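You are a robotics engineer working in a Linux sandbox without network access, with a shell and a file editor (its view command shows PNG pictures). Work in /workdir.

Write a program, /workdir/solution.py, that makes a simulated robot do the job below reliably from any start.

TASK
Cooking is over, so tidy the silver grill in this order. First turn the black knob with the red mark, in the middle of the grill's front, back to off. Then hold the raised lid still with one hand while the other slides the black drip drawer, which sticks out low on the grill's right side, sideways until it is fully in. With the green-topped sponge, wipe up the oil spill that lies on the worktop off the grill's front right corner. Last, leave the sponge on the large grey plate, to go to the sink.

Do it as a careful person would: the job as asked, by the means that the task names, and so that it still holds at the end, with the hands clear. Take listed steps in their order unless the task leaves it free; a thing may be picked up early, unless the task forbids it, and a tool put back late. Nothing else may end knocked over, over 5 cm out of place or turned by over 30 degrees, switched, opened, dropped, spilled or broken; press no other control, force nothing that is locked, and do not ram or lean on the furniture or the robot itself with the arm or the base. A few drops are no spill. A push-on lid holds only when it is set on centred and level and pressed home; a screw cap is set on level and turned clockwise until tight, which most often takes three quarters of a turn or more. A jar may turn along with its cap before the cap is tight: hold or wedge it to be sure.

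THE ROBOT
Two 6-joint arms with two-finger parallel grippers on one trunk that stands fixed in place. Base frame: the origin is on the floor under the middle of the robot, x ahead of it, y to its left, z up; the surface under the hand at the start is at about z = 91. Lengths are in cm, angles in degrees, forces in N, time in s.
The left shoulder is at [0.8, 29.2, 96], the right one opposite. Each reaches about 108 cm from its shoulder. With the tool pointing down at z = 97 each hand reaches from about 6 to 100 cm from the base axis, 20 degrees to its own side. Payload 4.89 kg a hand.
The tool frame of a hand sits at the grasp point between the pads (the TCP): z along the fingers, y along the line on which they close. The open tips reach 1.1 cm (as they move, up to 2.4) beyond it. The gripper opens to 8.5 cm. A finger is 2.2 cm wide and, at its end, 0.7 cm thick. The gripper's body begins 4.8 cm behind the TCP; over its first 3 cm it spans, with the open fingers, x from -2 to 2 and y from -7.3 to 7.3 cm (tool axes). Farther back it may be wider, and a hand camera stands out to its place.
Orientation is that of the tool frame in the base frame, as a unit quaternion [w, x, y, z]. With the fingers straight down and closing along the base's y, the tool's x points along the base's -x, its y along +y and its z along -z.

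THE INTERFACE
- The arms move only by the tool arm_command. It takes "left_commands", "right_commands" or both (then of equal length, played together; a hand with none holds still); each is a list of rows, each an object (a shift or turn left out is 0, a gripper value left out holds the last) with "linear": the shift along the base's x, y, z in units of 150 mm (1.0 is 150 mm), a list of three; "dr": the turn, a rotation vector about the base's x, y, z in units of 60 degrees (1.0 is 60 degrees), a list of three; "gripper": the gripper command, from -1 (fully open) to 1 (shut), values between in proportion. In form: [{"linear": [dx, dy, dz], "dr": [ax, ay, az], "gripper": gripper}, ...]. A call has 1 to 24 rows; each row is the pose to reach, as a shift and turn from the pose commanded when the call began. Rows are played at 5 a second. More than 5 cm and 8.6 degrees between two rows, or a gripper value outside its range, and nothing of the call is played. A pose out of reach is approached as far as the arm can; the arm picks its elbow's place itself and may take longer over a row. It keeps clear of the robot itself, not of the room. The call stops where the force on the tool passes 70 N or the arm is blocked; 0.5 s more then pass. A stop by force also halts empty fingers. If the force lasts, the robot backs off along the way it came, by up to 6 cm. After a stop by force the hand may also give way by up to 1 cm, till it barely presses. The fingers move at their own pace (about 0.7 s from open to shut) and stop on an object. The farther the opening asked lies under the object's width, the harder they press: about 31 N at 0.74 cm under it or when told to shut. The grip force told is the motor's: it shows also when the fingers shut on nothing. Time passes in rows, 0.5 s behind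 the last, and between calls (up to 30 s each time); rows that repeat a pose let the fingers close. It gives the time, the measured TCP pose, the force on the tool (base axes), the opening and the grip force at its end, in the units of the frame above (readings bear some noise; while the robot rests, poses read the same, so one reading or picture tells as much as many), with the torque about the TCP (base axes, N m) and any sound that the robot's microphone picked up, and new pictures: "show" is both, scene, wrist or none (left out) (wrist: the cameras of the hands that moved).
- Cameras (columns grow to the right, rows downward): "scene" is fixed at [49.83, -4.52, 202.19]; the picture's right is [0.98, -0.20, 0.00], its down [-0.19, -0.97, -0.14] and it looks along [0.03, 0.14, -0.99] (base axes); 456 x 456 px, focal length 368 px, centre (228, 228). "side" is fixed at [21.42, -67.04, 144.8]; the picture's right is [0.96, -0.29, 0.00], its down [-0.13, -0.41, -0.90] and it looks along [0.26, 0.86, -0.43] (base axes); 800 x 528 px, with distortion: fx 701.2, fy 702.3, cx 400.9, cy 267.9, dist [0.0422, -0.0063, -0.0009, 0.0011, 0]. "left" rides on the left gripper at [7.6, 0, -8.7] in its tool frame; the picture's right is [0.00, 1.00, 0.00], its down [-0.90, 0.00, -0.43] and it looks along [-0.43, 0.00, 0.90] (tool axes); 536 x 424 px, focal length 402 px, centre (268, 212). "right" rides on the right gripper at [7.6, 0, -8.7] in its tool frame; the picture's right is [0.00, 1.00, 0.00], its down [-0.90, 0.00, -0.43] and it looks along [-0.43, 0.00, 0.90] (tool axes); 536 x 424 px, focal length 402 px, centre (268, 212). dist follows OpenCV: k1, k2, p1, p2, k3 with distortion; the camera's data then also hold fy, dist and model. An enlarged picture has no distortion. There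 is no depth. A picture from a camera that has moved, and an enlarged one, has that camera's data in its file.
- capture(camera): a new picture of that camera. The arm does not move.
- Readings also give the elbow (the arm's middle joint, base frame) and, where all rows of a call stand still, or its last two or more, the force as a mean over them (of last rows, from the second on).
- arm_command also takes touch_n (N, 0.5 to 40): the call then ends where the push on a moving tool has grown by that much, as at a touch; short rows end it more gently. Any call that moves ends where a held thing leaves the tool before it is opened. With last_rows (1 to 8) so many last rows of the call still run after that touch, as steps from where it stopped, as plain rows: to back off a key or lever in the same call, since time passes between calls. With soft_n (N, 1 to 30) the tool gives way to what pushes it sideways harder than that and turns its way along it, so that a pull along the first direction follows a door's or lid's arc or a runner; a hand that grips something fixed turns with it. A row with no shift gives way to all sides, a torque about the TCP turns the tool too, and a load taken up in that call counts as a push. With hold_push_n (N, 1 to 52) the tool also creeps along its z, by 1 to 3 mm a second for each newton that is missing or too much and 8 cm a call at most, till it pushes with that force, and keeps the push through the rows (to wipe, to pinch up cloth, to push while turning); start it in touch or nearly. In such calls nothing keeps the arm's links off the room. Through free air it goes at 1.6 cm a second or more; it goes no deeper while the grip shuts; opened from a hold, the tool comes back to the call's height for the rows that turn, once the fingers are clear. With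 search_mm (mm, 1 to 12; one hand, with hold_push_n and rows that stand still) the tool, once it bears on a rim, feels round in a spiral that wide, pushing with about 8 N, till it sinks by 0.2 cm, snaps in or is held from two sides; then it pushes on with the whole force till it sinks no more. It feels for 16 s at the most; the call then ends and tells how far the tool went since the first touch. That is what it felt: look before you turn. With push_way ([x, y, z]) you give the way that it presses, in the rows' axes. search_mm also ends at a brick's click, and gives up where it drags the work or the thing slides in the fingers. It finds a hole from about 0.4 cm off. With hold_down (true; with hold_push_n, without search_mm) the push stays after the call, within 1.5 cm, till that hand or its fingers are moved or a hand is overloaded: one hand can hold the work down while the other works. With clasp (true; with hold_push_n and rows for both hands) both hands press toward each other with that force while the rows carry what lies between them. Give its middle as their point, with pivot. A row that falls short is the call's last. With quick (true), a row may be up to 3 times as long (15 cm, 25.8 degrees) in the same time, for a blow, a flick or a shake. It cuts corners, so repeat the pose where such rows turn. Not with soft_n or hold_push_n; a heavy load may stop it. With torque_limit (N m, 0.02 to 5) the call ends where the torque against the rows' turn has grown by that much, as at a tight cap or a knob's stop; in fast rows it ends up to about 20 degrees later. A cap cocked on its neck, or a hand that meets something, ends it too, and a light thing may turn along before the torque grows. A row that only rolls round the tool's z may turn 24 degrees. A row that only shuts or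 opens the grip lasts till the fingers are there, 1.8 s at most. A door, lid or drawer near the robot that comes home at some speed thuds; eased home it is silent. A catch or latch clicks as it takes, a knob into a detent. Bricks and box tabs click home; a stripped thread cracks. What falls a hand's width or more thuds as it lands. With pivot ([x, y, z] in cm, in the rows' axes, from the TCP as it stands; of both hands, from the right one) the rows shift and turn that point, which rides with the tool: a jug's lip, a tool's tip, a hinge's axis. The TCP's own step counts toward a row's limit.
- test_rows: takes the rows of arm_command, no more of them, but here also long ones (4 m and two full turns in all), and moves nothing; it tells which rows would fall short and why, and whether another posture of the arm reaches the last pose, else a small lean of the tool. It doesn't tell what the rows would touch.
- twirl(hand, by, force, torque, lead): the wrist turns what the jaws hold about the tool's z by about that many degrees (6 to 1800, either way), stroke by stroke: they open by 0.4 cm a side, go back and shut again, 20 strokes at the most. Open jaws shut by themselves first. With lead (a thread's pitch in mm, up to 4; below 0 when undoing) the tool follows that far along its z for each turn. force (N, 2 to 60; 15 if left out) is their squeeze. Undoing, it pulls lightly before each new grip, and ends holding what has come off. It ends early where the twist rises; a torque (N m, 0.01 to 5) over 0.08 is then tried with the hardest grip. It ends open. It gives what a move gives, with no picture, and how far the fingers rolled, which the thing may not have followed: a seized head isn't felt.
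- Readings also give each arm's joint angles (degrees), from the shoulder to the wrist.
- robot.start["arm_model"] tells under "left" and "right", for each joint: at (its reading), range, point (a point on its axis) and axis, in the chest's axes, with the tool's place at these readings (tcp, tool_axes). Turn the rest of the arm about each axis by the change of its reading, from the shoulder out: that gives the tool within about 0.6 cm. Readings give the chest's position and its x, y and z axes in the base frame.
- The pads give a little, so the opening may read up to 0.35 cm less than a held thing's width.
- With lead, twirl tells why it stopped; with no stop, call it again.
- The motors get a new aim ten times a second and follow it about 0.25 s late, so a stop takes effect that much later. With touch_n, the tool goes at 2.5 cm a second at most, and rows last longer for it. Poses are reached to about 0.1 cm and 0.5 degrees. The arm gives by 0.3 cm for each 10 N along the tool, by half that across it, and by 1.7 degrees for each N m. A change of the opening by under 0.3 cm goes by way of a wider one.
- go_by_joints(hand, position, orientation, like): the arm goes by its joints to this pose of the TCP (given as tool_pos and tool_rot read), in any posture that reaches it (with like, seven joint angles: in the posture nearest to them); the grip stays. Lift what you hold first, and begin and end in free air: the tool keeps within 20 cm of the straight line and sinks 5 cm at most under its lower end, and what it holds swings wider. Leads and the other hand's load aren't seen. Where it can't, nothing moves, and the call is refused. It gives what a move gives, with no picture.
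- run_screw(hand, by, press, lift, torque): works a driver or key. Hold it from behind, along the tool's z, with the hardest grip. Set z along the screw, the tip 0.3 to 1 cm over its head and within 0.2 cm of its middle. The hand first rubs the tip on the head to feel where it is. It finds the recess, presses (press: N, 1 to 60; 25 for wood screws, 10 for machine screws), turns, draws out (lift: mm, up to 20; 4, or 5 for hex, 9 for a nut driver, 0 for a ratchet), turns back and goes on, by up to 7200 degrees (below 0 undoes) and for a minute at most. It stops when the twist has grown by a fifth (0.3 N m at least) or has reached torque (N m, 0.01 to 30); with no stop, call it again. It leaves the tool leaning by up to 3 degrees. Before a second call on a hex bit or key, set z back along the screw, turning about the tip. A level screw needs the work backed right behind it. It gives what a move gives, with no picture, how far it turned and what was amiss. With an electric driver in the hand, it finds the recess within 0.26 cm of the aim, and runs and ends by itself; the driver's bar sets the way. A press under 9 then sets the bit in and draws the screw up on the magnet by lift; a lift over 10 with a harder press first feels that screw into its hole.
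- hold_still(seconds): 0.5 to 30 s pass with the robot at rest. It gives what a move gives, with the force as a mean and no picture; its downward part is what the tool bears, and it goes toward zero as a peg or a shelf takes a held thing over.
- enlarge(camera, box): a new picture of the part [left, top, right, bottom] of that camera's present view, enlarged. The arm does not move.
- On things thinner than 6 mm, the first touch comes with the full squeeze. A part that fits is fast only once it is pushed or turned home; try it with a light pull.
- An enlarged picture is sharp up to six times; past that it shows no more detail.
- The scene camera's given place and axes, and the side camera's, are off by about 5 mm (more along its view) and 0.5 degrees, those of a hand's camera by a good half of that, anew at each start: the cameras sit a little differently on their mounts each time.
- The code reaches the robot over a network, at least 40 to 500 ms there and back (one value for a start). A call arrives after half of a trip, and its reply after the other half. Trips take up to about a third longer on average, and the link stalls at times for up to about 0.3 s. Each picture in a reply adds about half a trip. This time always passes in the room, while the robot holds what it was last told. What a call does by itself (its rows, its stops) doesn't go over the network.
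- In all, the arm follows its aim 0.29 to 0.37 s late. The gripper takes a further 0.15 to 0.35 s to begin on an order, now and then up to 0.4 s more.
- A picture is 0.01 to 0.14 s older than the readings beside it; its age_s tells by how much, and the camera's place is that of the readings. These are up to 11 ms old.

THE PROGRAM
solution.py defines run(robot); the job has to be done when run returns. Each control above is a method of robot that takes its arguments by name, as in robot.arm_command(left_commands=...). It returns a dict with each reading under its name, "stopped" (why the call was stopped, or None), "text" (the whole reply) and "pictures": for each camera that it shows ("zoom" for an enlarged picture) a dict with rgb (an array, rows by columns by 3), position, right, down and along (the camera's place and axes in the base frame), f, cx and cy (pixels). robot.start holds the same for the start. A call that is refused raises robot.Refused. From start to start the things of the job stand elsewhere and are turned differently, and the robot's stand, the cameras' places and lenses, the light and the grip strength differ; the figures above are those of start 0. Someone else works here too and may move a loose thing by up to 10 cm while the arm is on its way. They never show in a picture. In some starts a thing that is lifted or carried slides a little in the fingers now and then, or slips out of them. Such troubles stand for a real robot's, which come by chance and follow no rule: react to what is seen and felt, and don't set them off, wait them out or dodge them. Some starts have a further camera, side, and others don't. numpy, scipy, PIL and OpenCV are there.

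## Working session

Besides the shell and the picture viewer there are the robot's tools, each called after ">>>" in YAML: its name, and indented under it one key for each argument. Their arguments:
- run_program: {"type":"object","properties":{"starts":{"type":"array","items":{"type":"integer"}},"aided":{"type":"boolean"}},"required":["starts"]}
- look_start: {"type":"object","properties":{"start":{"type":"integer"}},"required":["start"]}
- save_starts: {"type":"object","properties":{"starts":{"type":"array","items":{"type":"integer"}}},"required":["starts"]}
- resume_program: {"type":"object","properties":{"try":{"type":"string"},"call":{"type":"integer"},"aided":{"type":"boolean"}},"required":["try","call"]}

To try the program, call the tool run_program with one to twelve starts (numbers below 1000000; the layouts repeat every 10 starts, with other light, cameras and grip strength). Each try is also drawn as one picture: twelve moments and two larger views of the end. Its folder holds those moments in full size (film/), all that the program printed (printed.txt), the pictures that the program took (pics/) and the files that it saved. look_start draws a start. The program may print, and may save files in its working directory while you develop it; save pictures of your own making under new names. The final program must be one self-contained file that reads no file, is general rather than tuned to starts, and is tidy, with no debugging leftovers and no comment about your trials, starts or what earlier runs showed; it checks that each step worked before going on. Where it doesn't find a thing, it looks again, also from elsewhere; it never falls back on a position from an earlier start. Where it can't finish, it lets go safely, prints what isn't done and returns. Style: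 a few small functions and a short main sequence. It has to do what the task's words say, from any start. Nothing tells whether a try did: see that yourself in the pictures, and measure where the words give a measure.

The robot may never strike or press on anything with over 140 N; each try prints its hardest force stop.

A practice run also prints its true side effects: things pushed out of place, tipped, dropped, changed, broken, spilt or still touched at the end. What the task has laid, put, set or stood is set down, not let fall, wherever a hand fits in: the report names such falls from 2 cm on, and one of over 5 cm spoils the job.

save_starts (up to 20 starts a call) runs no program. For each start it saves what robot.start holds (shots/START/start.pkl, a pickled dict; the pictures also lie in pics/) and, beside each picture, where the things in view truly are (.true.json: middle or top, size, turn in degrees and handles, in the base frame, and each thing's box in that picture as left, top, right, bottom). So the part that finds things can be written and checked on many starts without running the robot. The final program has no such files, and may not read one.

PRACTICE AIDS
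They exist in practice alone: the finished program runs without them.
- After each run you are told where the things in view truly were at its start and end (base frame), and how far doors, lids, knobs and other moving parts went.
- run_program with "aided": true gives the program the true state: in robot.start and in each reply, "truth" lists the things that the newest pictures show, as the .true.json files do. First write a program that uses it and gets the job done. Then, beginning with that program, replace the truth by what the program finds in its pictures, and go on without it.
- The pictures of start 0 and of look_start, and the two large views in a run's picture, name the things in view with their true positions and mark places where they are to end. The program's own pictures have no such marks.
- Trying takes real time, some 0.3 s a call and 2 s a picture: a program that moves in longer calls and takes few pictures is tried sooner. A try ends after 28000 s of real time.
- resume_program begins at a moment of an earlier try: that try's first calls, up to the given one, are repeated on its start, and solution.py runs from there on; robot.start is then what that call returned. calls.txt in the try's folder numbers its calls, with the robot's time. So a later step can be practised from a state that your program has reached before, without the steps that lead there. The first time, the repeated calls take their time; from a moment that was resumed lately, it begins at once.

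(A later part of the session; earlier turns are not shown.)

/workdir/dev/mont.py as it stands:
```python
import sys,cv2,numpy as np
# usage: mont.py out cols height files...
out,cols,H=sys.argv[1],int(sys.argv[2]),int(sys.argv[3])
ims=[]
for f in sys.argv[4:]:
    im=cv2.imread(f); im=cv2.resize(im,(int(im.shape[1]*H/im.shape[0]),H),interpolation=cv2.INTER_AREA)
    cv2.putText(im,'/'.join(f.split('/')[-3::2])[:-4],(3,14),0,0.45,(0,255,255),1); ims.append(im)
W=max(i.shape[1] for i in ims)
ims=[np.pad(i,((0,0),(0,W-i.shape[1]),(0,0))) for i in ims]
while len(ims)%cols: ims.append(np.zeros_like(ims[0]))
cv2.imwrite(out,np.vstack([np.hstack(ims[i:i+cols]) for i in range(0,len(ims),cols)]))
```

```bash
cd /workdir; cat dev/main.py
```

```text
"""Tidy the grill: knob off, drip drawer in while the lid is held, oil wiped up, sponge on the plate."""
from contextlib import contextmanager, suppress
from itertools import product

import cv2
import numpy as np
from scipy.optimize import least_squares
from scipy.spatial.transform import Rotation

X, Y, Z = np.eye(3)
WORKTOP = 91.0

# The grill, measured from the worktop under its cooking plate's middle: x to its back, y to its left.
COOKING_PLATE = (11.45, 15.1, 2.5)      # half depth, half width, corner radius
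COOKING_HEIGHT, COOKING_RIM = 9.75, 1.6
KNOB = np.array([-14.05, 0.1, 4.9])     # middle of the front edge of the knob's fin
KNOB_SLANT = 10.0
PILOT_LAMP = np.array([-12.55, 3.6, 2.25])
LID_HINGE, LID_RADIUS = np.array([12.9, 0.0, 11.2]), 30.9
DRAWER_HOME, DRAWER_TRAVEL = np.array([1.7, -19.25, 1.4]), 9.5      # home: fingertips on the shut drawer
CLEAR_LANE = -25.0                      # a hand passes the grill's front freely at this x

SPONGE_PAD = (4.65, 3.15, 0.8)          # half length, half width, corner radius
SPONGE_TOP, SPONGE_SQUEEZE = WORKTOP + 3.2, 4.2
CARRY_HEIGHT = SPONGE_TOP + 4.6
PLATE_RIM, PLATE_RADIUS = WORKTOP + 2.4, 13.35

OPEN, FINGERTIP = 8.5, 2.35
CAMERA_PLACE, CAMERA_TILT = np.array([7.6, 0.0, -8.7]), 25.5
GIVE = 0.02                             # cm that the arm gives for each newton
REST = {"left": np.array([36.0, 20.0, 134.0]), "right": np.array([40.0, -34.0, 138.0])}


class Trouble(Exception):
    """Something was not found or did not work."""


def require(condition, trouble):
    if not condition:
        raise Trouble(trouble)


# ---------------------------------------------------------------- geometry

def turn(order, *degrees):
    """Rotation matrix of turns about a frame's own axes."""
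    return Rotation.from_euler(order, np.squeeze(degrees), degrees=True).as_matrix()


def pointing(along, closing):
    """Tool axes with the fingers along one way, closing as nearly as possible along another."""
    z = np.divide(along, np.linalg.norm(along))
    x = np.cross(closing, z)
    x /= np.linalg.norm(x)
    return np.column_stack([x, np.cross(z, x), z])


def downward(closing_yaw=90.0):
    return pointing(-Z, turn("Z", closing_yaw) @ X)


class Grill:
    """Where the grill stands; turns its own coordinates into the robot's and back."""

    def __init__(self, middle, yaw):
        self.origin, self.yaw, self.axes = np.array([*middle[:2], WORKTOP]), yaw, turn("Z", yaw)

    def at(self, local):
        return self.origin + np.asarray(local) @ self.axes.T

    def local(self, points):
        return (points - self.origin) @ self.axes


# ---------------------------------------------------------------- moving

class Arm:
    """One arm, moved by absolute poses of its TCP."""

    def __init__(self, robot, hand):
        self.robot, self.hand = robot, hand
        self.note(robot.start)

    def note(self, reply):
        self.position = np.array(reply[f"{self.hand}_tool_pos"])
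        self.axes = Rotation.from_quat(np.roll(reply[f"{self.hand}_tool_rot"], -1)).as_matrix()
        self.force = np.array(reply[f"{self.hand}_ft_force"])
        self.width, self.squeeze = reply[f"{self.hand}_grip_width"], reply[f"{self.hand}_finger_force"]

    def commands(self, poses, **more):
        rows = [{"linear": ((position - self.position) / 15).tolist(),
                 "dr": (Rotation.from_matrix(axes @ self.axes.T).as_rotvec(degrees=True) / 60).tolist(), **more}
                for position, axes in poses]
        return {f"{self.hand}_commands": rows}

    def follow(self, poses, **options):
        """Go through the poses; True if a touch that was asked for ended the move."""
        for first in range(0, len(poses), 24):
            reply = self.robot.arm_command(**self.commands(poses[first:first + 24]), **options)
            self.note(reply)
            dbg_reply(self, reply, poses[first:first + 24][-1][0])  #DBG
            if reply["stopped"]:
                require("touch_n" in options and "as was asked" in reply["stopped"], reply["stopped"])
                return True
        return False

    def move(self, position, axes=None, step=4.0, **options):
        """Go straight to a pose, in rows no longer than step."""
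        shift = position - self.position
        swing = Rotation.from_matrix((self.axes if axes is None else axes) @ self.axes.T).as_rotvec()
        count = int(max(np.linalg.norm(shift) / step, np.degrees(np.linalg.norm(swing)) / 7)) + 1
        parts = [*np.linspace(0, 1, count + 1)[1:], 1]
        return self.follow([(self.position + part * shift, Rotation.from_rotvec(part * swing).as_matrix() @ self.axes)
                            for part in parts], **options)

    def move_to_height(self, height, **options):
        return self.move(np.array([*self.position[:2], height]), **options)

    def move_by_joints(self, position, axes, posture):
        orientation = np.roll(Rotation.from_matrix(axes).as_quat(), 1).tolist()
        self.note(self.robot.go_by_joints(hand=self.hand, position=list(position), orientation=orientation,
                                          like=posture))

    def reaches(self, position, axes):
        return "every row is in reach" in self.robot.test_rows(**self.commands([(position, axes)]))["text"]

    def grip(self, width):
        still = [(self.position, self.axes)] * 3
        self.note(self.robot.arm_command(**self.commands(still, gripper=1 - 2 * width / OPEN)))
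        dbg('grip', self.hand, width, self.width, self.squeeze, self.force, self.position)  #DBG

    def ease(self):
        """Give way to what is gripped until it no longer pushes on the hand."""
        for _ in range(3):
            if np.linalg.norm(self.force) > 5:
                self.move(self.position + GIVE * self.force)
                dbg('eased', self.force, self.position)  #DBG

    def rest(self):
        self.move(REST[self.hand], downward())

    def picture(self):
        return self.robot.capture(camera=self.hand)["pictures"][self.hand]

    def aim(self, eye, target, across):
        """Bring the hand's camera to eye, facing the target, with the picture's rows running across."""
        axes = pointing(target - eye, across) @ turn("Y", CAMERA_TILT)
        self.move(eye - axes @ CAMERA_PLACE, axes)

    def look(self, eye, target, across=Y):
        self.aim(eye, target, across)
        return self.picture()


@contextmanager
def wrist_raised(arm):
    """Flip the left wrist over, so that the hand can lie low and level with the wrist clear of the worktop."""
    upright = (REST["left"], downward(), [15, -14, 0, 75, 60, 90, 15])
    halfway = ([38.0, -3.0, 130.0], pointing([0.1, -1, 0], -X), [14, -7, 0, 95, -3, -19, 0])
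    flipped = ([44.0, 15.0, 122.0], pointing([1, 0, -0.4], -Y), [30, -10, 0, 98, -25, -120, 12])
    arm.rest()
    arm.move_by_joints(*halfway)
    arm.move_by_joints(*flipped)
    try:
        yield
    finally:
        arm.move(*flipped[:2])
        arm.move_by_joints(*halfway)
        arm.move_by_joints(*upright)


# ---------------------------------------------------------------- seeing

def grid(middle, half, step, ways=(X, Y)):
    """A square of points on a plane."""
    ticks = np.arange(-round(half / step), round(half / step) + 1) * step
    return middle + np.dstack(np.meshgrid(ticks, ticks)) @ np.array(ways)


def colours(picture, points):
    """Logarithms of red, green and blue at a grid of points; what is out of view is black."""
    rays = points - picture["position"]
    scale = picture["f"] / np.maximum(rays @ picture["along"], 1e-3)
    columns = picture["cx"] - 0.5 + scale * (rays @ picture["right"])
    rows = picture["cy"] - 0.5 + scale * (rays @ picture["down"])
    rgb = cv2.remap(np.float32(picture["rgb"]), np.float32(columns), np.float32(rows), cv2.INTER_LINEAR)
    return np.moveaxis(np.log(rgb + 10), -1, 0)


def patches(mask, points):
    """The points of each connected patch of the mask, without specks, the largest first."""
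    count, labels = cv2.connectedComponents(cv2.morphologyEx(np.uint8(mask), cv2.MORPH_OPEN, np.ones((3, 3))))
    return sorted((points[labels == label] for label in range(1, count)), key=len, reverse=True)


def rounded_box(half_x, half_y, radius):
    """Points round a rounded rectangle, and their outward normals."""
    corners = np.array([[1, 1], [-1, 1], [-1, -1], [1, -1], [1, 1]]) * [half_x - radius, half_y - radius]
    centres, angles = [], []
    for quarter, (corner, next_corner) in enumerate(zip(corners, corners[1:])):
        bend = np.linspace(quarter, quarter + 1, int(8 * radius)) * np.pi / 2
        side = np.linspace(corner, next_corner, int(5 * np.linalg.norm(next_corner - corner)))
        centres += [corner] * len(bend) + list(side)
        angles += list(bend) + [bend[-1]] * len(side)
    normals = np.column_stack([np.cos(angles), np.sin(angles)])
    return np.array(centres) + radius * normals, normals


def match_outline(shade, contrast, points, outline, normals):
    """How well (up to 1) and where the outline best fits a rise of the shade from inside to outside."""
    slope = np.dstack(np.gradient(cv2.GaussianBlur(shade, (0, 0), 1.2))[::-1])
    slope /= np.hypot(np.linalg.norm(slope, axis=2, keepdims=True), contrast / 4)
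    cells = np.round(outline / (points[0, 1, 0] - points[0, 0, 0])).astype(int)
    half = np.abs(cells).max()
    template = np.zeros((2 * half + 1, 2 * half + 1, 2), np.float32)
    np.add.at(template, (cells[:, 1] + half, cells[:, 0] + half), normals / len(cells))
    _, fit, _, (column, row) = cv2.minMaxLoc(cv2.matchTemplate(slope, template, cv2.TM_CCORR))
    return fit, points[row + half, column + half]


def see_grill(picture, near, half, step, yaws):
    """The grill, by the outline of its dark cooking plate."""
    points = grid([*near[:2], WORKTOP + COOKING_HEIGHT], half, step)
    rib = np.ones([2 * round(0.6 / step) + 1] * 2)
    brightness = cv2.morphologyEx(colours(picture, points).max(axis=0), cv2.MORPH_OPEN, rib)
    to_camera = picture["position"] - points.mean(axis=(0, 1))
    rim_shift = to_camera[:2] * COOKING_RIM / (to_camera[2] + COOKING_RIM)
    matches = []
    for yaw, scale in product(yaws, (0.99, 1, 1.01, 1.02)):
        outline, normals = (part @ turn("Z", yaw)[:2, :2].T for part in rounded_box(*COOKING_PLATE))
        outline[normals @ to_camera[:2] > np.sum(normals * outline, axis=1)] += rim_shift
        matches.append((*match_outline(brightness, 0.6, points, scale * outline, normals), yaw))
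    fit, middle, yaw = max(matches, key=lambda match: match[0])
    dbg('grill', fit, middle, yaw)  #DBG
    return Grill(middle, yaw) if fit > 0.35 else None


def knob_axes(grill):
    """Axes of the knob when off: x up along its fin, y to the right, z into the grill."""
    return grill.axes @ turn("Y", KNOB_SLANT) @ pointing(X, -Y)


def see_knob_angle(picture, grill):
    """How far clockwise from straight up the red mark on the knob's fin points."""
    up, right, _ = knob_axes(grill).T
    points = grid(grill.at(KNOB), 3.0, 0.03, (right, up))
    red, green, blue = colours(picture, points)
    redness = red - np.maximum(green, blue)
    marks = patches(redness > max(0.4, 0.6 * redness.max()), points)
    require(marks and 30 < len(marks[0]) < 800, "the knob's red mark was not found")
    way = np.linalg.eigh(np.cov(marks[0].T))[1][:, -1]
    way *= np.sign(way @ (up + right))
    dbg('knob', redness.max(), len(marks[0]), marks[0].mean(axis=0) - 1.05 * way, np.degrees(np.arctan2(way @ right, way @ up)))  #DBG
    return np.degrees(np.arctan2(way @ right, way @ up))


def lamp_is_lit(picture, grill):
    """Whether the pilot lamp is both greener and brighter than the steel round it."""
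    red, green, _ = colours(picture, grid(grill.at(PILOT_LAMP), 1.5, 0.05, knob_axes(grill).T[:2]))
    dbg('lamp', np.sum((green - red > np.median(green - red) + 0.12) & (green > np.median(green))))  #DBG
    return np.sum((green - red > np.median(green - red) + 0.12) & (green > np.median(green))) > 50


def see_lid_handle(picture, grill):
    """The middle of the lid's handle, a dark bar between bright ends, sought along its arc round the hinge."""
    leans = np.radians(np.arange(-5, 40, 0.1))
    arc = LID_HINGE + LID_RADIUS * (np.outer(np.sin(leans), X) + np.outer(np.cos(leans), Z))
    aside = np.cross(grill.at(arc[:, None]) - picture["position"], grill.axes @ Y)
    aside /= np.linalg.norm(aside, axis=2, keepdims=True)

    def brightness(along, offsets):
        bars = grill.at(arc[:, None] + np.outer(along, Y))
        return np.mean([colours(picture, bars + offset * aside).mean(axis=(0, 2)) for offset in offsets], axis=0)

    grip, end = np.linspace(-10, 10, 41), np.linspace(16, 18, 9)
    core, flank = np.linspace(-1, 1, 11), np.linspace(1.1, 1.7, 4)
    around = [brightness(*part) for side in (1, -1) for part in ((grip, side * flank), (side * end, core))]
    contrast = np.min(around, axis=0) - brightness(grip, core)
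    dbg('handle', contrast.max(), contrast[abs(leans - leans[contrast.argmax()]) > 0.08].max(), np.degrees(leans[contrast.argmax()]), grill.at(arc[contrast.argmax()]))  #DBG
    require(contrast.max() > 0.2, "the lid's handle was not found")
    return grill.at(arc[contrast.argmax()])


def see_sponge(picture, near, half=45.0, step=0.25):
    """The points that the sponge's green top covers, at the height that it has on the worktop."""
    points = grid([*near[:2], SPONGE_TOP], half, step)
    red, green, blue = colours(picture, points)
    greens = patches((green - red > 0.2) & (green - blue > 0.12), points)
    dbg('sponge', [(round(len(p) * step ** 2), p.mean(axis=0)[:2].round(1).tolist()) for p in greens[:3]])  #DBG
    return next((patch for patch in greens if 25 < len(patch) * step ** 2 < 130), None)


def see_sponge_pose(picture, near):
    """From close by: the middle of the sponge's top, the yaw of its short side, and its lean as a rotation."""
    patch, eye = see_sponge(picture, near, 20, 0.1), np.array(picture["position"])
    require(patch is not None, "the sponge is no longer where it was seen")
    outline, ways = rounded_box(*SPONGE_PAD)[0], rounded_box(1.5, 1.5, 1.5)[1].T
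    extents = (patch[:, :2] @ ways).max(axis=0)

    def misfit(pose):
        rays = pose[:3] + outline @ (turn("XY", *pose[4:]) @ downward(pose[3])).T[:2] - eye
        cast = eye + rays * (SPONGE_TOP - eye[2]) / rays[:, 2:]
        return (cast[:, :2] @ ways).max(axis=0) - extents

    limits = ([-np.inf, -np.inf, SPONGE_TOP - 1, -90, -70, -70], [np.inf, np.inf, SPONGE_TOP + 4, 270, 70, 70])
    fits = [least_squares(misfit, [*patch.mean(axis=0), yaw, 0, 0], bounds=limits) for yaw in (0, 45, 90, 135)]
    x, y, z, yaw, *lean = min(fits, key=lambda fit: fit.cost).x
    dbg('pose', np.array([x, y, z, yaw, *lean]), min(fit.cost for fit in fits))  #DBG
    share = min(1, 30 / np.hypot(*lean)) if np.hypot(*lean) > 8 else 0
    return np.array([x, y, max(SPONGE_TOP, z - 0.5)]), yaw % 180, turn("XY", *np.multiply(share, lean))


def see_plate(picture, near, half=60.0):
    """The middle of the large plate, whose grey is bluer than the worktop."""
    points = grid([*near[:2], PLATE_RIM], half, 0.4)
    red, _, blue = colours(picture, points)
    fit, middle = match_outline(red - blue, 0.1, points, *rounded_box(*[PLATE_RADIUS] * 3))
    dbg('plate', fit, middle)  #DBG
    return middle if fit > 0.45 else None


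def see_oil(picture, near, half, tint):
    """Patches of the worktop that are more olive than the rest by the given tint, the largest first."""
    points = grid([*near[:2], WORKTOP], half, 0.2)
    red, green, blue = (cv2.GaussianBlur(part, (0, 0), 1) for part in colours(picture, points))
    lit = green > np.percentile(green, 80) - 1.0
    olive, orange = (shade - np.median(shade[lit]) for shade in (green - blue, red - green))
    by_sponge = cv2.dilate(np.uint8(orange < -0.3), np.ones((15, 15))) > 0
    found = patches(lit & (olive > tint) & (orange < 0.01) & ~by_sponge, points)
    dbg('oil', [(round(len(p) * 0.04, 1), p.mean(axis=0)[:2].round(1).tolist()) for p in found[:4]])  #DBG
    return found


def first_seen(name, sightings):
    """The first sighting that found something; the later looks are then never taken."""
    for seen in sightings:
        if seen is not None:
            return seen
    raise Trouble(f"the {name} was not found")


def find_grill(arm):
    """Look along the worktop for the grill; then measure it twice, rolling the camera so that its errors cancel."""
    views = ((np.array([32.0, eye_y, 148.0]), np.array([75.0, y, 100.0])) for eye_y, y in ((20, 20), (0, -5), (30, 45)))
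    rough = first_seen("grill", (see_grill(arm.look(eye, target), target, 50, 0.5, np.arange(-40, 41, 2))
                                 for eye, target in views))
    eye, target, seen = rough.at([-26, -4, 50]), rough.at([0, 0, COOKING_HEIGHT]), []
    for across in (X, -X):
        picture = arm.look(eye, target, rough.axes @ across)
        arm.aim(eye, target, rough.axes @ Y)
        seen.append(see_grill(picture, target, 24, 0.15, rough.yaw + np.arange(-3, 3.1, 0.25)))
    require(all(seen), "the grill could not be measured")
    return Grill(np.mean([grill.origin for grill in seen], axis=0), np.mean([grill.yaw for grill in seen]))


def views_of(arm, target):
    """Pictures of a place on the worktop: from the right hand at several spots, and from the scene camera."""
    for forward, y, height in ((-8, -32, 140), (6, -28, 146), (-16, -34, 150)):
        yield arm.look(np.array([np.clip(target[0] + forward, 38, 55), y, height]), target)
        yield arm.robot.capture(camera="scene")["pictures"]["scene"]


def find_sponge(arm, grill):
    near = grill.at([CLEAR_LANE, -5, 0])
    return first_seen("sponge", (see_sponge(view, near) for view in views_of(arm, near))).mean(axis=0)


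def find_plate(arm, grill):
    near = grill.at([CLEAR_LANE - 8, 15, 0])
    return first_seen("plate", (see_plate(view, near) for view in views_of(arm, near)))


def find_spill(arm, grill):
    near = grill.at([-COOKING_PLATE[0] - 2, -COOKING_PLATE[1] - 15, 0])
    return first_seen("oil spill", (patch for view in views_of(arm, near)
                                    for patch in see_oil(view, near, 22, 0.2) if len(patch) > 150))


# ---------------------------------------------------------------- the job

class Job:
    """The left hand turns the knob, holds the lid and wipes; the right one pushes the drawer and watches."""

    def __init__(self, robot):
        self.left, self.right = Arm(robot, "left"), Arm(robot, "right")
        self.grill = self.spill = self.plate = None

    def measure_grill(self):
        put_down(self.left)
        self.right.rest()
        self.grill = find_grill(self.left)

    def clear_way_to_knob(self):
        """Move the sponge aside if it lies where the hand has to work."""
        sponge = find_sponge(self.right, self.grill)
        x, y, _ = self.grill.local(sponge)
        if x > KNOB[0] - 18 and abs(y - KNOB[1]) < 10:
            oil, plate = find_spill(self.right, self.grill), find_plate(self.right, self.grill)
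            spots = self.grill.at([[CLEAR_LANE - back, -aside, 0] for aside in (15, 22, 30) for back in (3, 10)])
            spot = first_seen("free spot for the sponge", (
                spot for spot in spots
                if np.linalg.norm(oil - spot, axis=1).min() > 10 and np.linalg.norm(plate - spot) > PLATE_RADIUS + 8))
            grasp_sponge(self.left, sponge)
            carry_sponge(self.left, self.grill, spot)
            put_down(self.left)

    def turn_knob_off(self):
        self.measure_grill()
        self.clear_way_to_knob()
        self.right.rest()
        with wrist_raised(self.left):
            set_knob_upright(self.left, self.grill)

    def close_drawer(self):
        self.measure_grill()
        with lid_held(self.left, self.grill):
            push_drawer(self.right, self.grill)

    def pick_sponge(self):
        """Have the sponge in the left hand; find where it has to go while that hand is out of the way."""
        if not holds_sponge(self.left):
            put_down(self.left)
            self.left.rest()
            if self.spill is None:
                self.spill = find_spill(self.right, self.grill)
            self.plate = find_plate(self.right, self.grill)
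            sponge = find_sponge(self.right, self.grill)
            self.right.rest()
            grasp_sponge(self.left, sponge)

    def wipe_spill(self):
        self.pick_sponge()
        middle, oil = self.spill.mean(axis=0), self.spill
        for _ in range(4):
            self.right.rest()
            wipe(self.left, self.grill, oil)
            carry_sponge(self.left, self.grill, self.grill.at([CLEAR_LANE, self.grill.local(middle)[1] + 20, 0]))
            left_over = see_oil(next(views_of(self.right, middle)), middle, 12, 0.1)
            if not left_over:
                return
            oil = np.vstack(left_over)
        raise Trouble("some oil is left")

    def put_sponge_on_plate(self):
        self.pick_sponge()
        for _ in range(4):
            carry_sponge(self.left, self.grill, self.plate)
            self.plate = find_plate(self.right, self.grill)
            if np.linalg.norm((self.plate - self.left.position)[:2]) < 1.5:
                break
        put_down(self.left)
        self.left.rest()
        sponge, plate = find_sponge(self.right, self.grill), find_plate(self.right, self.grill)
        require(np.linalg.norm((sponge - plate)[:2]) < 4, "the sponge does not lie in the plate")


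def set_knob_upright(arm, grill):
    """Turn the knob until its red mark is seen to point up and the pilot lamp is out."""
    arm.grip(2.2)
    for tries_left in (2, 1, 0):
        picture = arm.look(grill.at(KNOB + [-14, 0, 13]), grill.at(KNOB), grill.axes @ -Y)
        angle = see_knob_angle(picture, grill)
        if not lamp_is_lit(picture, grill) and abs(angle) < 8:
            return
        require(tries_left, "the knob did not go to off")
        twist_fin(arm, grill.at(KNOB), knob_axes(grill), angle)


def twist_fin(arm, fin, knob, angle):
    """Grip the knob's fin, which stands at the given angle, and turn it upright."""
    def pose(roll, depth):
        axes = knob @ turn("ZYX", roll, -12, -14)       # leaning, to keep the knuckles off the worktop
        return fin + 0.4 * knob[:, 2] + (depth - 0.4 - FINGERTIP) * axes[:, 2], axes

    before, axes = pose(angle, -1.5)
    arm.move(before + 6 * Z - 2 * knob[:, 2], axes)
    try:
        require(not arm.move(before, axes, step=0.5, touch_n=5), "something is in the way to the knob")
        require(arm.move(*pose(angle, 2.0), step=0.2, touch_n=4), "the knob was not felt")
        dbg('knob depth', (arm.position - pose(angle, 0)[0]) @ axes[:, 2], arm.force)  #DBG
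        arm.move(arm.position - 0.1 * axes[:, 2])
        arm.grip(0)
        require(0.4 < arm.width < 1.5, "the knob's fin is not between the fingers")
        for stage in np.array_split(np.full(20, -angle / 20), 4):
            arm.ease()
            pivot = arm.position + (FINGERTIP - 0.4) * arm.axes[:, 2]
            turns = [knob @ turn("Z", roll) @ knob.T for roll in np.cumsum(stage)]
            arm.follow([(pivot + by @ (arm.position - pivot), by @ arm.axes) for by in turns])
            dbg('turned', arm.force, arm.width)  #DBG
    finally:
        arm.grip(2.2)
        arm.move(arm.position - 2.5 * arm.axes[:, 2], step=1)
        arm.move(arm.position + 6 * Z - 2 * knob[:, 2])


@contextmanager
def lid_held(arm, grill):
    """Hold the lid by its handle bar, as near to its middle as the arm reaches."""
    handle = see_lid_handle(arm.look(grill.at([-20, 0, 30]), grill.at([22, 0, 38]), grill.axes @ Y), grill)
    grips = [(handle + grill.axes @ Y * aside, grill.axes @ turn("Y", dip) @ pointing(X, Z))
             for aside, dip in ((0, 16), (4, 14), (8, 12), (11, 10))]
    bar, axes = first_seen("way to the lid's handle", (grip for grip in grips
                                                       if arm.reaches(grip[0] - 0.7 * grip[1][:, 2], grip[1])))
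    arm.grip(5.0)
    arm.move(bar - 22 * axes[:, 2], axes)
    try:
        arm.move(bar - 9 * axes[:, 2], axes, step=2.5)
        require(not arm.move(bar - 1.1 * axes[:, 2], axes, step=0.5, touch_n=5), "the hand met the lid too soon")
        arm.grip(0)
        require(1.6 < arm.width < 2.8, "the lid's handle is not between the fingers")
        arm.ease()
        yield
    finally:
        arm.grip(5.0)
        arm.move(bar - 25 * axes[:, 2], axes, step=2.5)
        arm.rest()


def push_drawer(arm, grill):
    """Push the drawer's handle with the shut fingertips until the drawer is felt to be home."""
    axes = grill.axes @ pointing([0.6, 0.35, -0.7], [-0.7, 0, -0.6])
    inward = grill.axes @ Y
    home = grill.at(DRAWER_HOME) - FINGERTIP * axes[:, 2]
    outside = home - (DRAWER_TRAVEL + 2.5) * inward
    arm.grip(0)
    arm.move(outside + 15 * Z, axes)
    try:
        arm.move(outside + 5 * Z, axes)
        require(not arm.move(outside, axes, step=0.5, touch_n=5), "something lies beside the drawer")
        stopped = (arm.move(home - 0.8 * inward, axes, step=0.5, touch_n=15)
                   or arm.move(home + 1.2 * inward, axes, step=0.06, touch_n=10))
        dbg('drawer', stopped, (arm.position - home) @ inward, arm.force, arm.position)  #DBG
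        require(stopped and abs((arm.position - home) @ inward) < 0.6, "the drawer did not go fully in")
    finally:
        arm.move(arm.position - 3 * inward, step=1)
        arm.move(outside + 15 * Z, axes)
        arm.rest()
        arm.grip(OPEN)


def holds_sponge(arm):
    return abs(arm.width - SPONGE_SQUEEZE) < 1.5 and arm.squeeze > 2


def grasp_sponge(arm, near):
    """Come down over the sponge, following it if it has moved, and squeeze it gently across its width."""
    top, yaw, lean = see_sponge_pose(arm.look(near + [-12, 0, 30], near), near)
    for _ in range(5):
        aimed, axes = top, lean @ downward(yaw)
        arm.move(aimed - 8 * axes[:, 2], axes)
        top, seen_yaw, lean = see_sponge_pose(arm.picture(), aimed)
        yaw += (seen_yaw - yaw + 90) % 180 - 90
        if np.linalg.norm(top - aimed) < 1:
            break
    require(not arm.move(top, lean @ downward(yaw), step=0.5, touch_n=5), "a finger met something by the sponge")
    arm.grip(SPONGE_SQUEEZE)
    require(holds_sponge(arm), "the sponge is not between the fingers")


def carry_sponge(arm, grill, target, closing=None):
    """Carry the sponge level and low over the worktop, passing in front of the grill."""
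    level = pointing(-Z, arm.axes[:, 1])
    turned = level if closing is None else pointing(-Z, closing)
    ends = grill.local(np.array([arm.position, target]))
    ends[:, 0] = np.minimum(ends[:, 0], CLEAR_LANE)
    for place, axes in zip([arm.position, *grill.at(ends), target], (arm.axes, level, turned, turned)):
        arm.move(np.array([*place[:2], CARRY_HEIGHT]), axes, step=2.5)
        require(holds_sponge(arm), "the sponge slipped out of the fingers")


def wiping_path(grill, oil):
    """Overlapping strokes to and fro along the grill's side, which run well past the oil at both ends."""
    (near, right, _), (far, left, _) = grill.local(oil).min(axis=0), grill.local(oil).max(axis=0)
    inset = min(1.5, (left - right) / 2)
    lanes = np.linspace(left - inset, right + inset, int((left - right) / 3) + 1)
    return grill.at([[x, y, 0] for y in [*lanes, *lanes[::-1]] for x in (near - 5, far + 5, near - 5)])


def wipe(arm, grill, oil):
    """Bring the sponge down beside the oil and rub it over the oil, broadside on, with a steady push."""
    path = wiping_path(grill, oil)
    carry_sponge(arm, grill, path[0], closing=grill.axes @ (X if arm.axes[0, 1] > 0 else -X))
    require(arm.move_to_height(SPONGE_TOP - 1, step=0.3, touch_n=3), "the worktop was not felt")
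    for place in path[1:]:
        arm.move(np.array([*place[:2], arm.position[2]]), step=1.6, hold_push_n=7)
        require(holds_sponge(arm), "the sponge slipped out of the fingers")
    dbg('wiped', arm.position, arm.force, arm.squeeze, arm.axes[:, 2])  #DBG


def put_down(arm):
    """Lower the sponge, if it is held, until it rests; then open the hand and lift it clear."""
    if holds_sponge(arm):
        arm.move_to_height(SPONGE_TOP, step=0.3, touch_n=3)
    arm.grip(OPEN)
    arm.move_to_height(max(arm.position[2], WORKTOP + 18), step=2)


def attempt(robot, step, tries=5):
    """Carry out a step, starting it anew after trouble; the last trouble if it never worked."""
    for _ in range(tries):
        try:
            return step()
        except (Trouble, robot.Refused) as error:
            trouble = str(error)
            print(f"Trouble: {trouble}")
            dbg('TROUBLE', trouble)  #DBG
    return trouble


def run(robot):
    job = Job(robot)
    steps = [("turn the knob off", job.turn_knob_off),
             ("slide the drawer in while holding the lid", job.close_drawer),
             ("wipe up the oil", job.wipe_spill),
             ("leave the sponge on the plate", job.put_sponge_on_plate)]
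    for index, (_, step) in enumerate(steps):
        if attempt(robot, step):
            with suppress(Trouble, robot.Refused):
                put_down(job.left)
            print("Not done: " + "; ".join(name for name, _ in steps[index:]))
            return
    print("The grill is tidy.")
```

```bash
cd /workdir; ls runs | tail -20; ls runs/018_start3304 runs/018_start3304/pics; cat runs/018_start3304/dbg.txt; cat runs/018_start3304/printed.txt; cat dev/build.sh dev/dbg.py
```

```text
017_start0
017_start1
017_start2
017_start3
017_start4
017_start5
017_start6
017_start8
018_start1230
018_start148
018_start20456
018_start3304
018_start369
018_start4571
018_start51238
018_start615
018_start7745
018_start782
018_start877
018_start9913
runs/018_start3304:
calls.txt
dbg.txt
film
film.png
pics
printed.txt
solution.py
trace.txt

runs/018_start3304/pics:
000_left.json
000_left.png
000_right.json
000_right.png
000_scene.json
000_scene.png
000_side.json
000_side.png
006_left.json
006_left.png
009_left.json
009_left.png
013_left.json
013_left.png
017_right.json
017_right.png
026_left.json
026_left.png
046_left.json
046_left.png
056_left.json
056_left.png
059_left.json
059_left.png
063_left.json
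063_left.png
067_left.json
067_left.png
099_right.json
099_right.png
101_right.json
101_right.png
104_right.json
104_right.png
107_left.json
107_left.png
113_right.json
113_right.png
115_right.json
115_right.png
119_left.json
119_left.png
124_right.json
124_right.png
127_right.json
127_right.png
130_left.json
130_left.png
136_right.json
136_right.png
138_right.json
138_right.png
141_left.json
141_left.png
144_left.json
144_left.png
149_right.json
149_right.png
151_right.json
151_right.png
155_left.json
155_left.png
grip left 8.5 8.5 0.0 [-0.5 -0.7 -0.4] [ 33.59  19.44 133.63]
grill 0.55 [ 71.    15.   100.75] 0
grill 0.49 [ 70.7   14.85 100.75] 0.0
grill 0.5 [ 69.95  15.15 100.75] 0.0
sponge [(59, [39.5, 2.3])]
grip left 2.2 2.18 0.1 [-0.1  0.4  0. ] [ 43.98  15.01 122.04]
knob 0.53 87 [56.22 14.87 95.61] 74.54
lamp 0
   t 57.1 left [54.91 14.86 96.77] [-0.7  0.1  1. ] ['touch']
knob depth 0.74 [-0.7  0.1  1. ]
grip left 0 0.99 30.2 [-0.7 -0.3 -0.3] [54.79 14.88 96.78]
turned [ 0.7  1.  -0.3] 0.99
turned [-0.3  0.4 -0.7] 0.99
turned [-0.8  1.4  0.2] 0.99
   t 68.5 left [54.75 15.62 96.62] [-0.3 -0.2  0.9] ['heard: click']
turned [-0.3 -0.2  0.9] 0.99
grip left 2.2 2.2 0.1 [ 0.3  0.6 -0.7] [54.79 15.57 96.65]
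knob 0.71 104 [56.24 14.82 95.68] 1.19
lamp 0
grip left 8.5 8.54 0.1 [-0.3 -0.6 -0.3] [ 36.02  19.99 134.05]
grill 0.49 [ 71.    15.   100.75] 0
grill 0.49 [ 70.7   14.85 100.75] 0.0
grill 0.48 [ 71.    15.15 100.75] 0.0
handle 0.37 0.03 19.0 [ 93.81  15.   131.42]
grip left 5.0 5.05 0.1 [-0.3  0.4 -0.1] [ 61.19  14.97 126.17]
grip left 0 2.14 30.0 [-5.6  0.9 -0.5] [ 92.75  14.93 131.51]
eased [ 1.4 -0.9 -1.6] [ 92.74  14.93 131.51]
grip right 0 0.0 24.4 [ 0.6 -0.1 -0.9] [ 40.06 -34.01 137.93]
   t 153.9 right [71.17 -5.17 94.1 ] [ 0.9 -2.2 -0.1] ['heard: thud', 'touch']
drawer True -0.09 [ 0.9 -2.2 -0.1] [71.17 -5.17 94.1 ]
grip right 8.5 8.53 0.0 [ 0.2 -0.5  1. ] [ 40.05 -34.13 138.09]
grip left 5.0 5.04 0.1 [-0.9  0.5 -0.4] [ 92.74  14.94 131.51]
grip left 8.5 8.53 0.0 [ 0.4 -0.4  0.3] [ 36.    19.9  134.12]
oil [(37.6, [58.0, -18.9])]
plate 0.7 [33.85 30.   93.4 ]
sponge [(59, [39.5, 2.3])]
sponge [(0, [39.9, 5.3]), (0, [39.0, -0.3]), (0, [39.6, 6.6])]
TROUBLE the sponge is no longer where it was seen
grip left 8.5 8.53 0.1 [0.3 0.6 0.5] [ 34.53   2.26 114.87]
plate 0.71 [33.85 30.   93.4 ]
sponge [(59, [39.5, 2.3])]
sponge [(0, [39.2, -0.2]), (0, [39.6, 6.7]), (0, [40.3, 6.8])]
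TROUBLE the sponge is no longer where it was seen
grip left 8.5 8.53 0.0 [ 0.9  1.1 -1.1] [ 34.54   2.33 115.1 ]
plate 0.7 [33.85 30.   93.4 ]
sponge [(58, [39.5, 2.3])]
sponge []
TROUBLE the sponge is no longer where it was seen
grip left 8.5 8.53 0.1 [ 0.1 -0.3  0.3] [ 34.45   2.29 114.97]
plate 0.7 [33.85 30.   93.4 ]
sponge [(58, [39.5, 2.3])]
sponge [(45, [39.8, 2.9]), (0, [36.1, -0.5])]
pose [ 40.15   2.89  93.8  151.17  -5.03   9.56] 0.89
sponge [(3, [39.4, 6.1]), (2, [40.2, 2.7]), (1, [38.7, -0.3])]
TROUBLE the sponge is no longer where it was seen
grip left 8.5 8.53 0.1 [-0.6  0.4  0.1] [ 41.56   3.59 102.08]
plate 0.7 [33.85 30.   93.4 ]
sponge [(59, [39.5, 2.3])]
sponge [(8, [40.1, 5.5]), (2, [39.9, -1.7]), (2, [38.7, 2.2])]
TROUBLE the sponge is no longer where it was seen
grip left 8.5 8.53 0.0 [0.1 0.6 0.3] [ 34.58   2.23 115.11]
Trouble: the sponge is no longer where it was seen
Trouble: the sponge is no longer where it was seen
Trouble: the sponge is no longer where it was seen
Trouble: the sponge is no longer where it was seen
Trouble: the sponge is no longer where it was seen
Not done: wipe up the oil; leave the sponge on the plate
cd /workdir
if [ "$1" = final ]; then grep -v '#DBG' dev/main.py > solution.py; else cat dev/main.py dev/dbg.py > solution.py; fi
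python3 -c "import ast;ast.parse(open('/workdir/solution.py').read())"


_seen = {}


def dbg(*a):
    with open('dbg.txt', 'a') as f:
        print(*[np.round(x, 2) if isinstance(x, (float, np.floating, np.ndarray)) else x for x in a], file=f)


def dbg_reply(arm, reply, goal):
    if not reply['stopped'] and np.linalg.norm(goal - arm.position) > 1.5: dbg('SHORT', arm.hand, goal, arm.position, reply[arm.hand + '_joint angles'])
    more = [l[:90] for l in reply['text'].split('\n') if not l.startswith(('left', 'right', 'chest', 'time'))]
    more = ['touch' if 'changed by as much' in l else l for l in more]
    if more: dbg('   t', reply['time_s'], arm.hand, arm.position, arm.force, more)
    with open('trace.txt', 'a') as f:
        print(reply['time_s'], arm.hand, arm.position, arm.force, arm.width, arm.squeeze, reply[arm.hand + '_joint angles'],
              [(t['name'][:6], t['centre'], t.get('top_z')) for t in reply.get('truth') or [] if t['name'] in ('sponge', 'dinner plate')], file=f)
```

```bash
cd /workdir; R=runs/018_start3304/pics; python3 dev/mont.py pics/a.png 3 400 $R/104_right.png $R/107_left.png $R/144_left.png $R/000_left.png $R/000_scene.png $R/026_left.png
```

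```text
(no output)
```

View /workdir/pics/a.png

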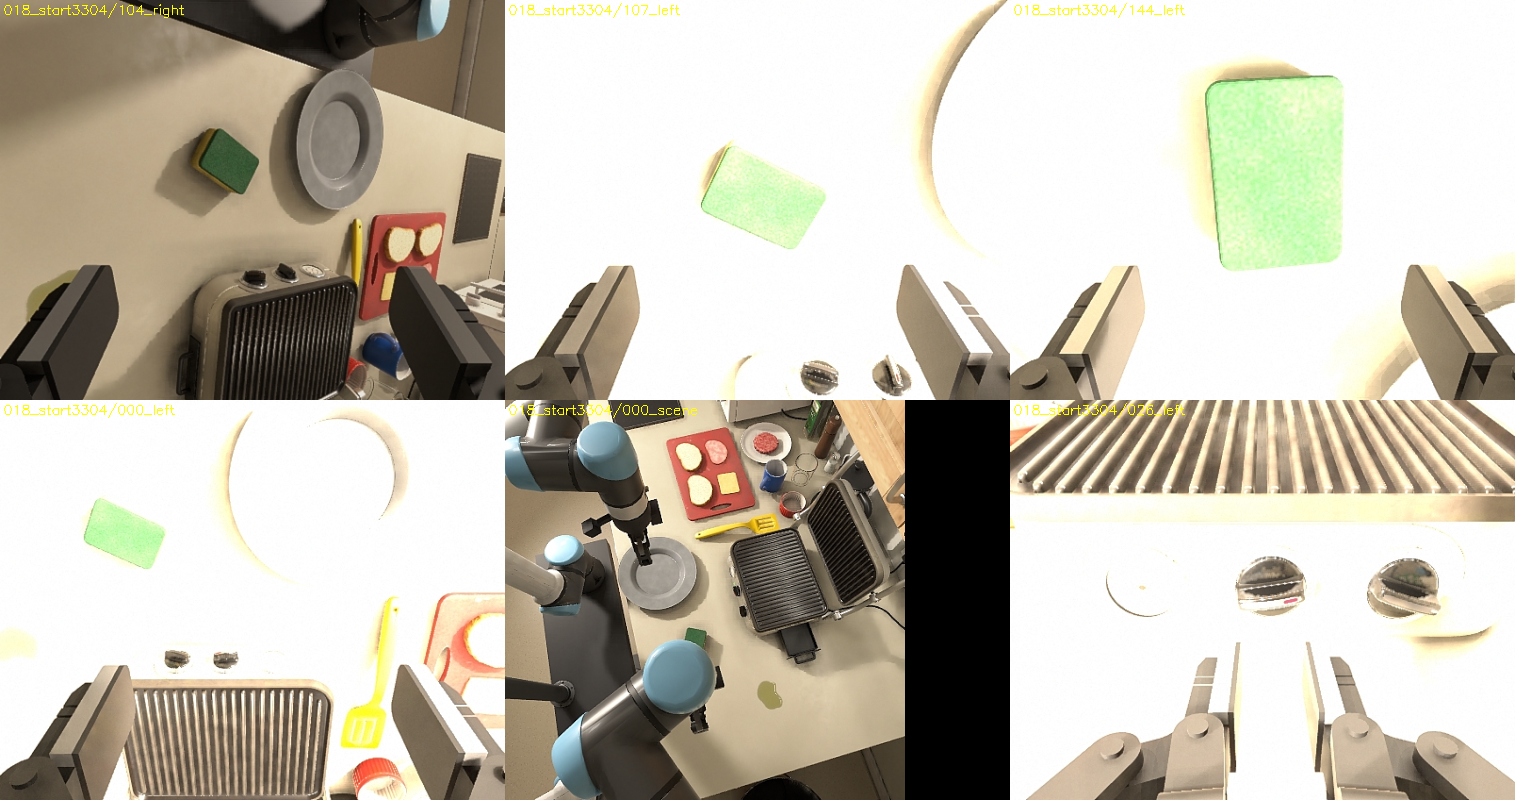

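```bash
cd /workdir; cat > dev/expo.py <<'E'
import glob, sys, re, numpy as np
from PIL import Image
seen={}
for d in sorted(glob.glob('shots/*/pics'))+sorted(glob.glob('runs/*/pics')):
    s=int(re.findall(r'(\d+)/pics',d)[0])
    if s in seen: continue
    row={}
    for c in ('left','right','scene','side'):
        f=glob.glob(f'{d}/000_{c}.png')
        if f:
            a=np.array(Image.open(f[0]).convert('RGB')).astype(float)
            g=a.mean(2)
            row[c]=(int(np.percentile(g,75)), int(100*(a.max(2)>=250).mean()))
    if row: seen[s]=row
for s,r in sorted(seen.items()):
    flag=any(v[1]>15 or v[0]<90 for v in r.values())
    if flag or len(sys.argv)>1: print(s,r, '<<<' if flag else '')
for c in ('left','right','scene','side'):
    v=np.array([r[c][0] for r in seen.values() if c in r]); print(c,len(v),np.percentile(v,[0,2,10,50,90,98,100]))
E
python3 dev/expo.py; ls shots/0 shots/0/pics; cat runs/018_start3304/pics/107_left.json
```

```text
19 {'left': (218, 22), 'right': (189, 0), 'scene': (177, 4), 'side': (155, 0)} <<<
3304 {'left': (255, 76), 'right': (149, 0), 'scene': (175, 3), 'side': (155, 0)} <<<
left 72 [126.   134.   149.1  168.   187.   210.44 255.  ]
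right 72 [112.  126.2 142.2 161.  180.  194.9 200. ]
scene 72 [129.   138.26 145.2  161.5  177.   183.58 194.  ]
side 72 [ 96.   116.   138.   155.   174.   183.16 207.  ]
shots/0:
pics
start.pkl

shots/0/pics:
000_left.json
000_left.png
000_left.true.json
000_right.json
000_right.png
000_right.true.json
000_scene.json
000_scene.png
000_scene.true.json
000_side.json
000_side.png
000_side.true.json
{"position": [27.44, 2.32, 124.04], "right": [0.0027, 1.0, -0.0032], "down": [0.9281, -0.0013, 0.3723], "along": [0.3723, -0.004, -0.9281], "f": 402.4, "cx": 268.0, "cy": 212.0, "age_s": 0.032}
```

```bash
cd /workdir; R=runs/018_start3304/pics; python3 dev/mont.py pics/a.png 4 320 shots/19/pics/000_left.png shots/19/pics/000_right.png shots/4/pics/000_left.png $R/000_right.png $R/006_left.png $R/009_left.png $R/046_left.png $R/067_left.png
```

```text
(no output)
```

View /workdir/pics/a.png

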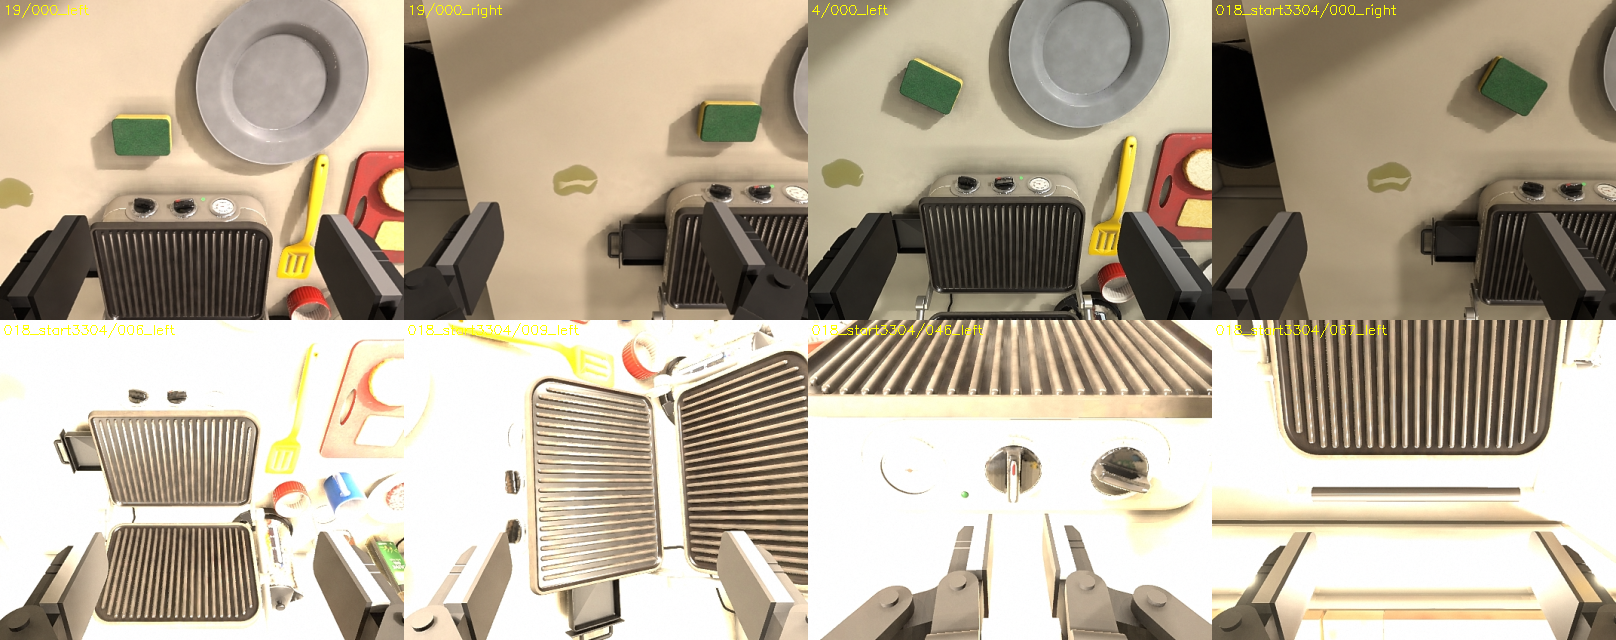

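>>> save_starts:
  starts: [60,61,62,63,64,65,66,67,68,69,70,71,72,73,74,75,76,77,78,79]

```text
shots/60: start.pkl, pics/000_scene.true.json, pics/000_right.true.json, pics/000_left.true.json, pics/000_side.true.json
shots/61: start.pkl, pics/000_scene.true.json, pics/000_right.true.json, pics/000_left.true.json, pics/000_side.true.json
shots/62: start.pkl, pics/000_scene.true.json, pics/000_right.true.json, pics/000_left.true.json, pics/000_side.true.json
shots/63: start.pkl, pics/000_scene.true.json, pics/000_right.true.json, pics/000_left.true.json, pics/000_side.true.json
shots/64: start.pkl, pics/000_scene.true.json, pics/000_right.true.json, pics/000_left.true.json, pics/000_side.true.json
shots/65: start.pkl, pics/000_scene.true.json, pics/000_right.true.json, pics/000_left.true.json, pics/000_side.true.json
shots/66: start.pkl, pics/000_scene.true.json, pics/000_right.true.json, pics/000_left.true.json, pics/000_side.true.json
shots/67: start.pkl, pics/000_scene.true.json, pics/000_right.true.json, pics/000_left.true.json, pics/000_side.true.json
shots/68: start.pkl, pics/000_scene.true.json, pics/000_right.true.json, pics/000_left.true.json, pics/000_side.true.json
shots/69: start.pkl, pics/000_scene.true.json, pics/000_right.true.json, pics/000_left.true.json, pics/000_side.true.json
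shots/70: start.pkl, pics/000_scene.true.json, pics/000_right.true.json, pics/000_left.true.json, pics/000_side.true.json
shots/71: start.pkl, pics/000_scene.true.json, pics/000_right.true.json, pics/000_left.true.json, pics/000_side.true.json
shots/72: start.pkl, pics/000_scene.true.json, pics/000_right.true.json, pics/000_left.true.json, pics/000_side.true.json
shots/73: start.pkl, pics/000_scene.true.json, pics/000_right.true.json, pics/000_left.true.json, pics/000_side.true.json
shots/74: start.pkl, pics/000_scene.true.json, pics/000_right.true.json, pics/000_left.true.json, pics/000_side.true.json
shots/75: start.pkl, pics/000_scene.true.json, pics/000_right.true.json, pics/000_left.true.json, pics/000_side.true.json
shots/76: start.pkl, pics/000_scene.true.json, pics/000_right.true.json, pics/000_left.true.json, pics/000_side.true.json
shots/77: start.pkl, pics/000_scene.true.json, pics/000_right.true.json, pics/000_left.true.json, pics/000_side.true.json
shots/78: start.pkl, pics/000_scene.true.json, pics/000_right.true.json, pics/000_left.true.json, pics/000_side.true.json
shots/79: start.pkl, pics/000_scene.true.json, pics/000_right.true.json, pics/000_left.true.json, pics/000_side.true.json
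```

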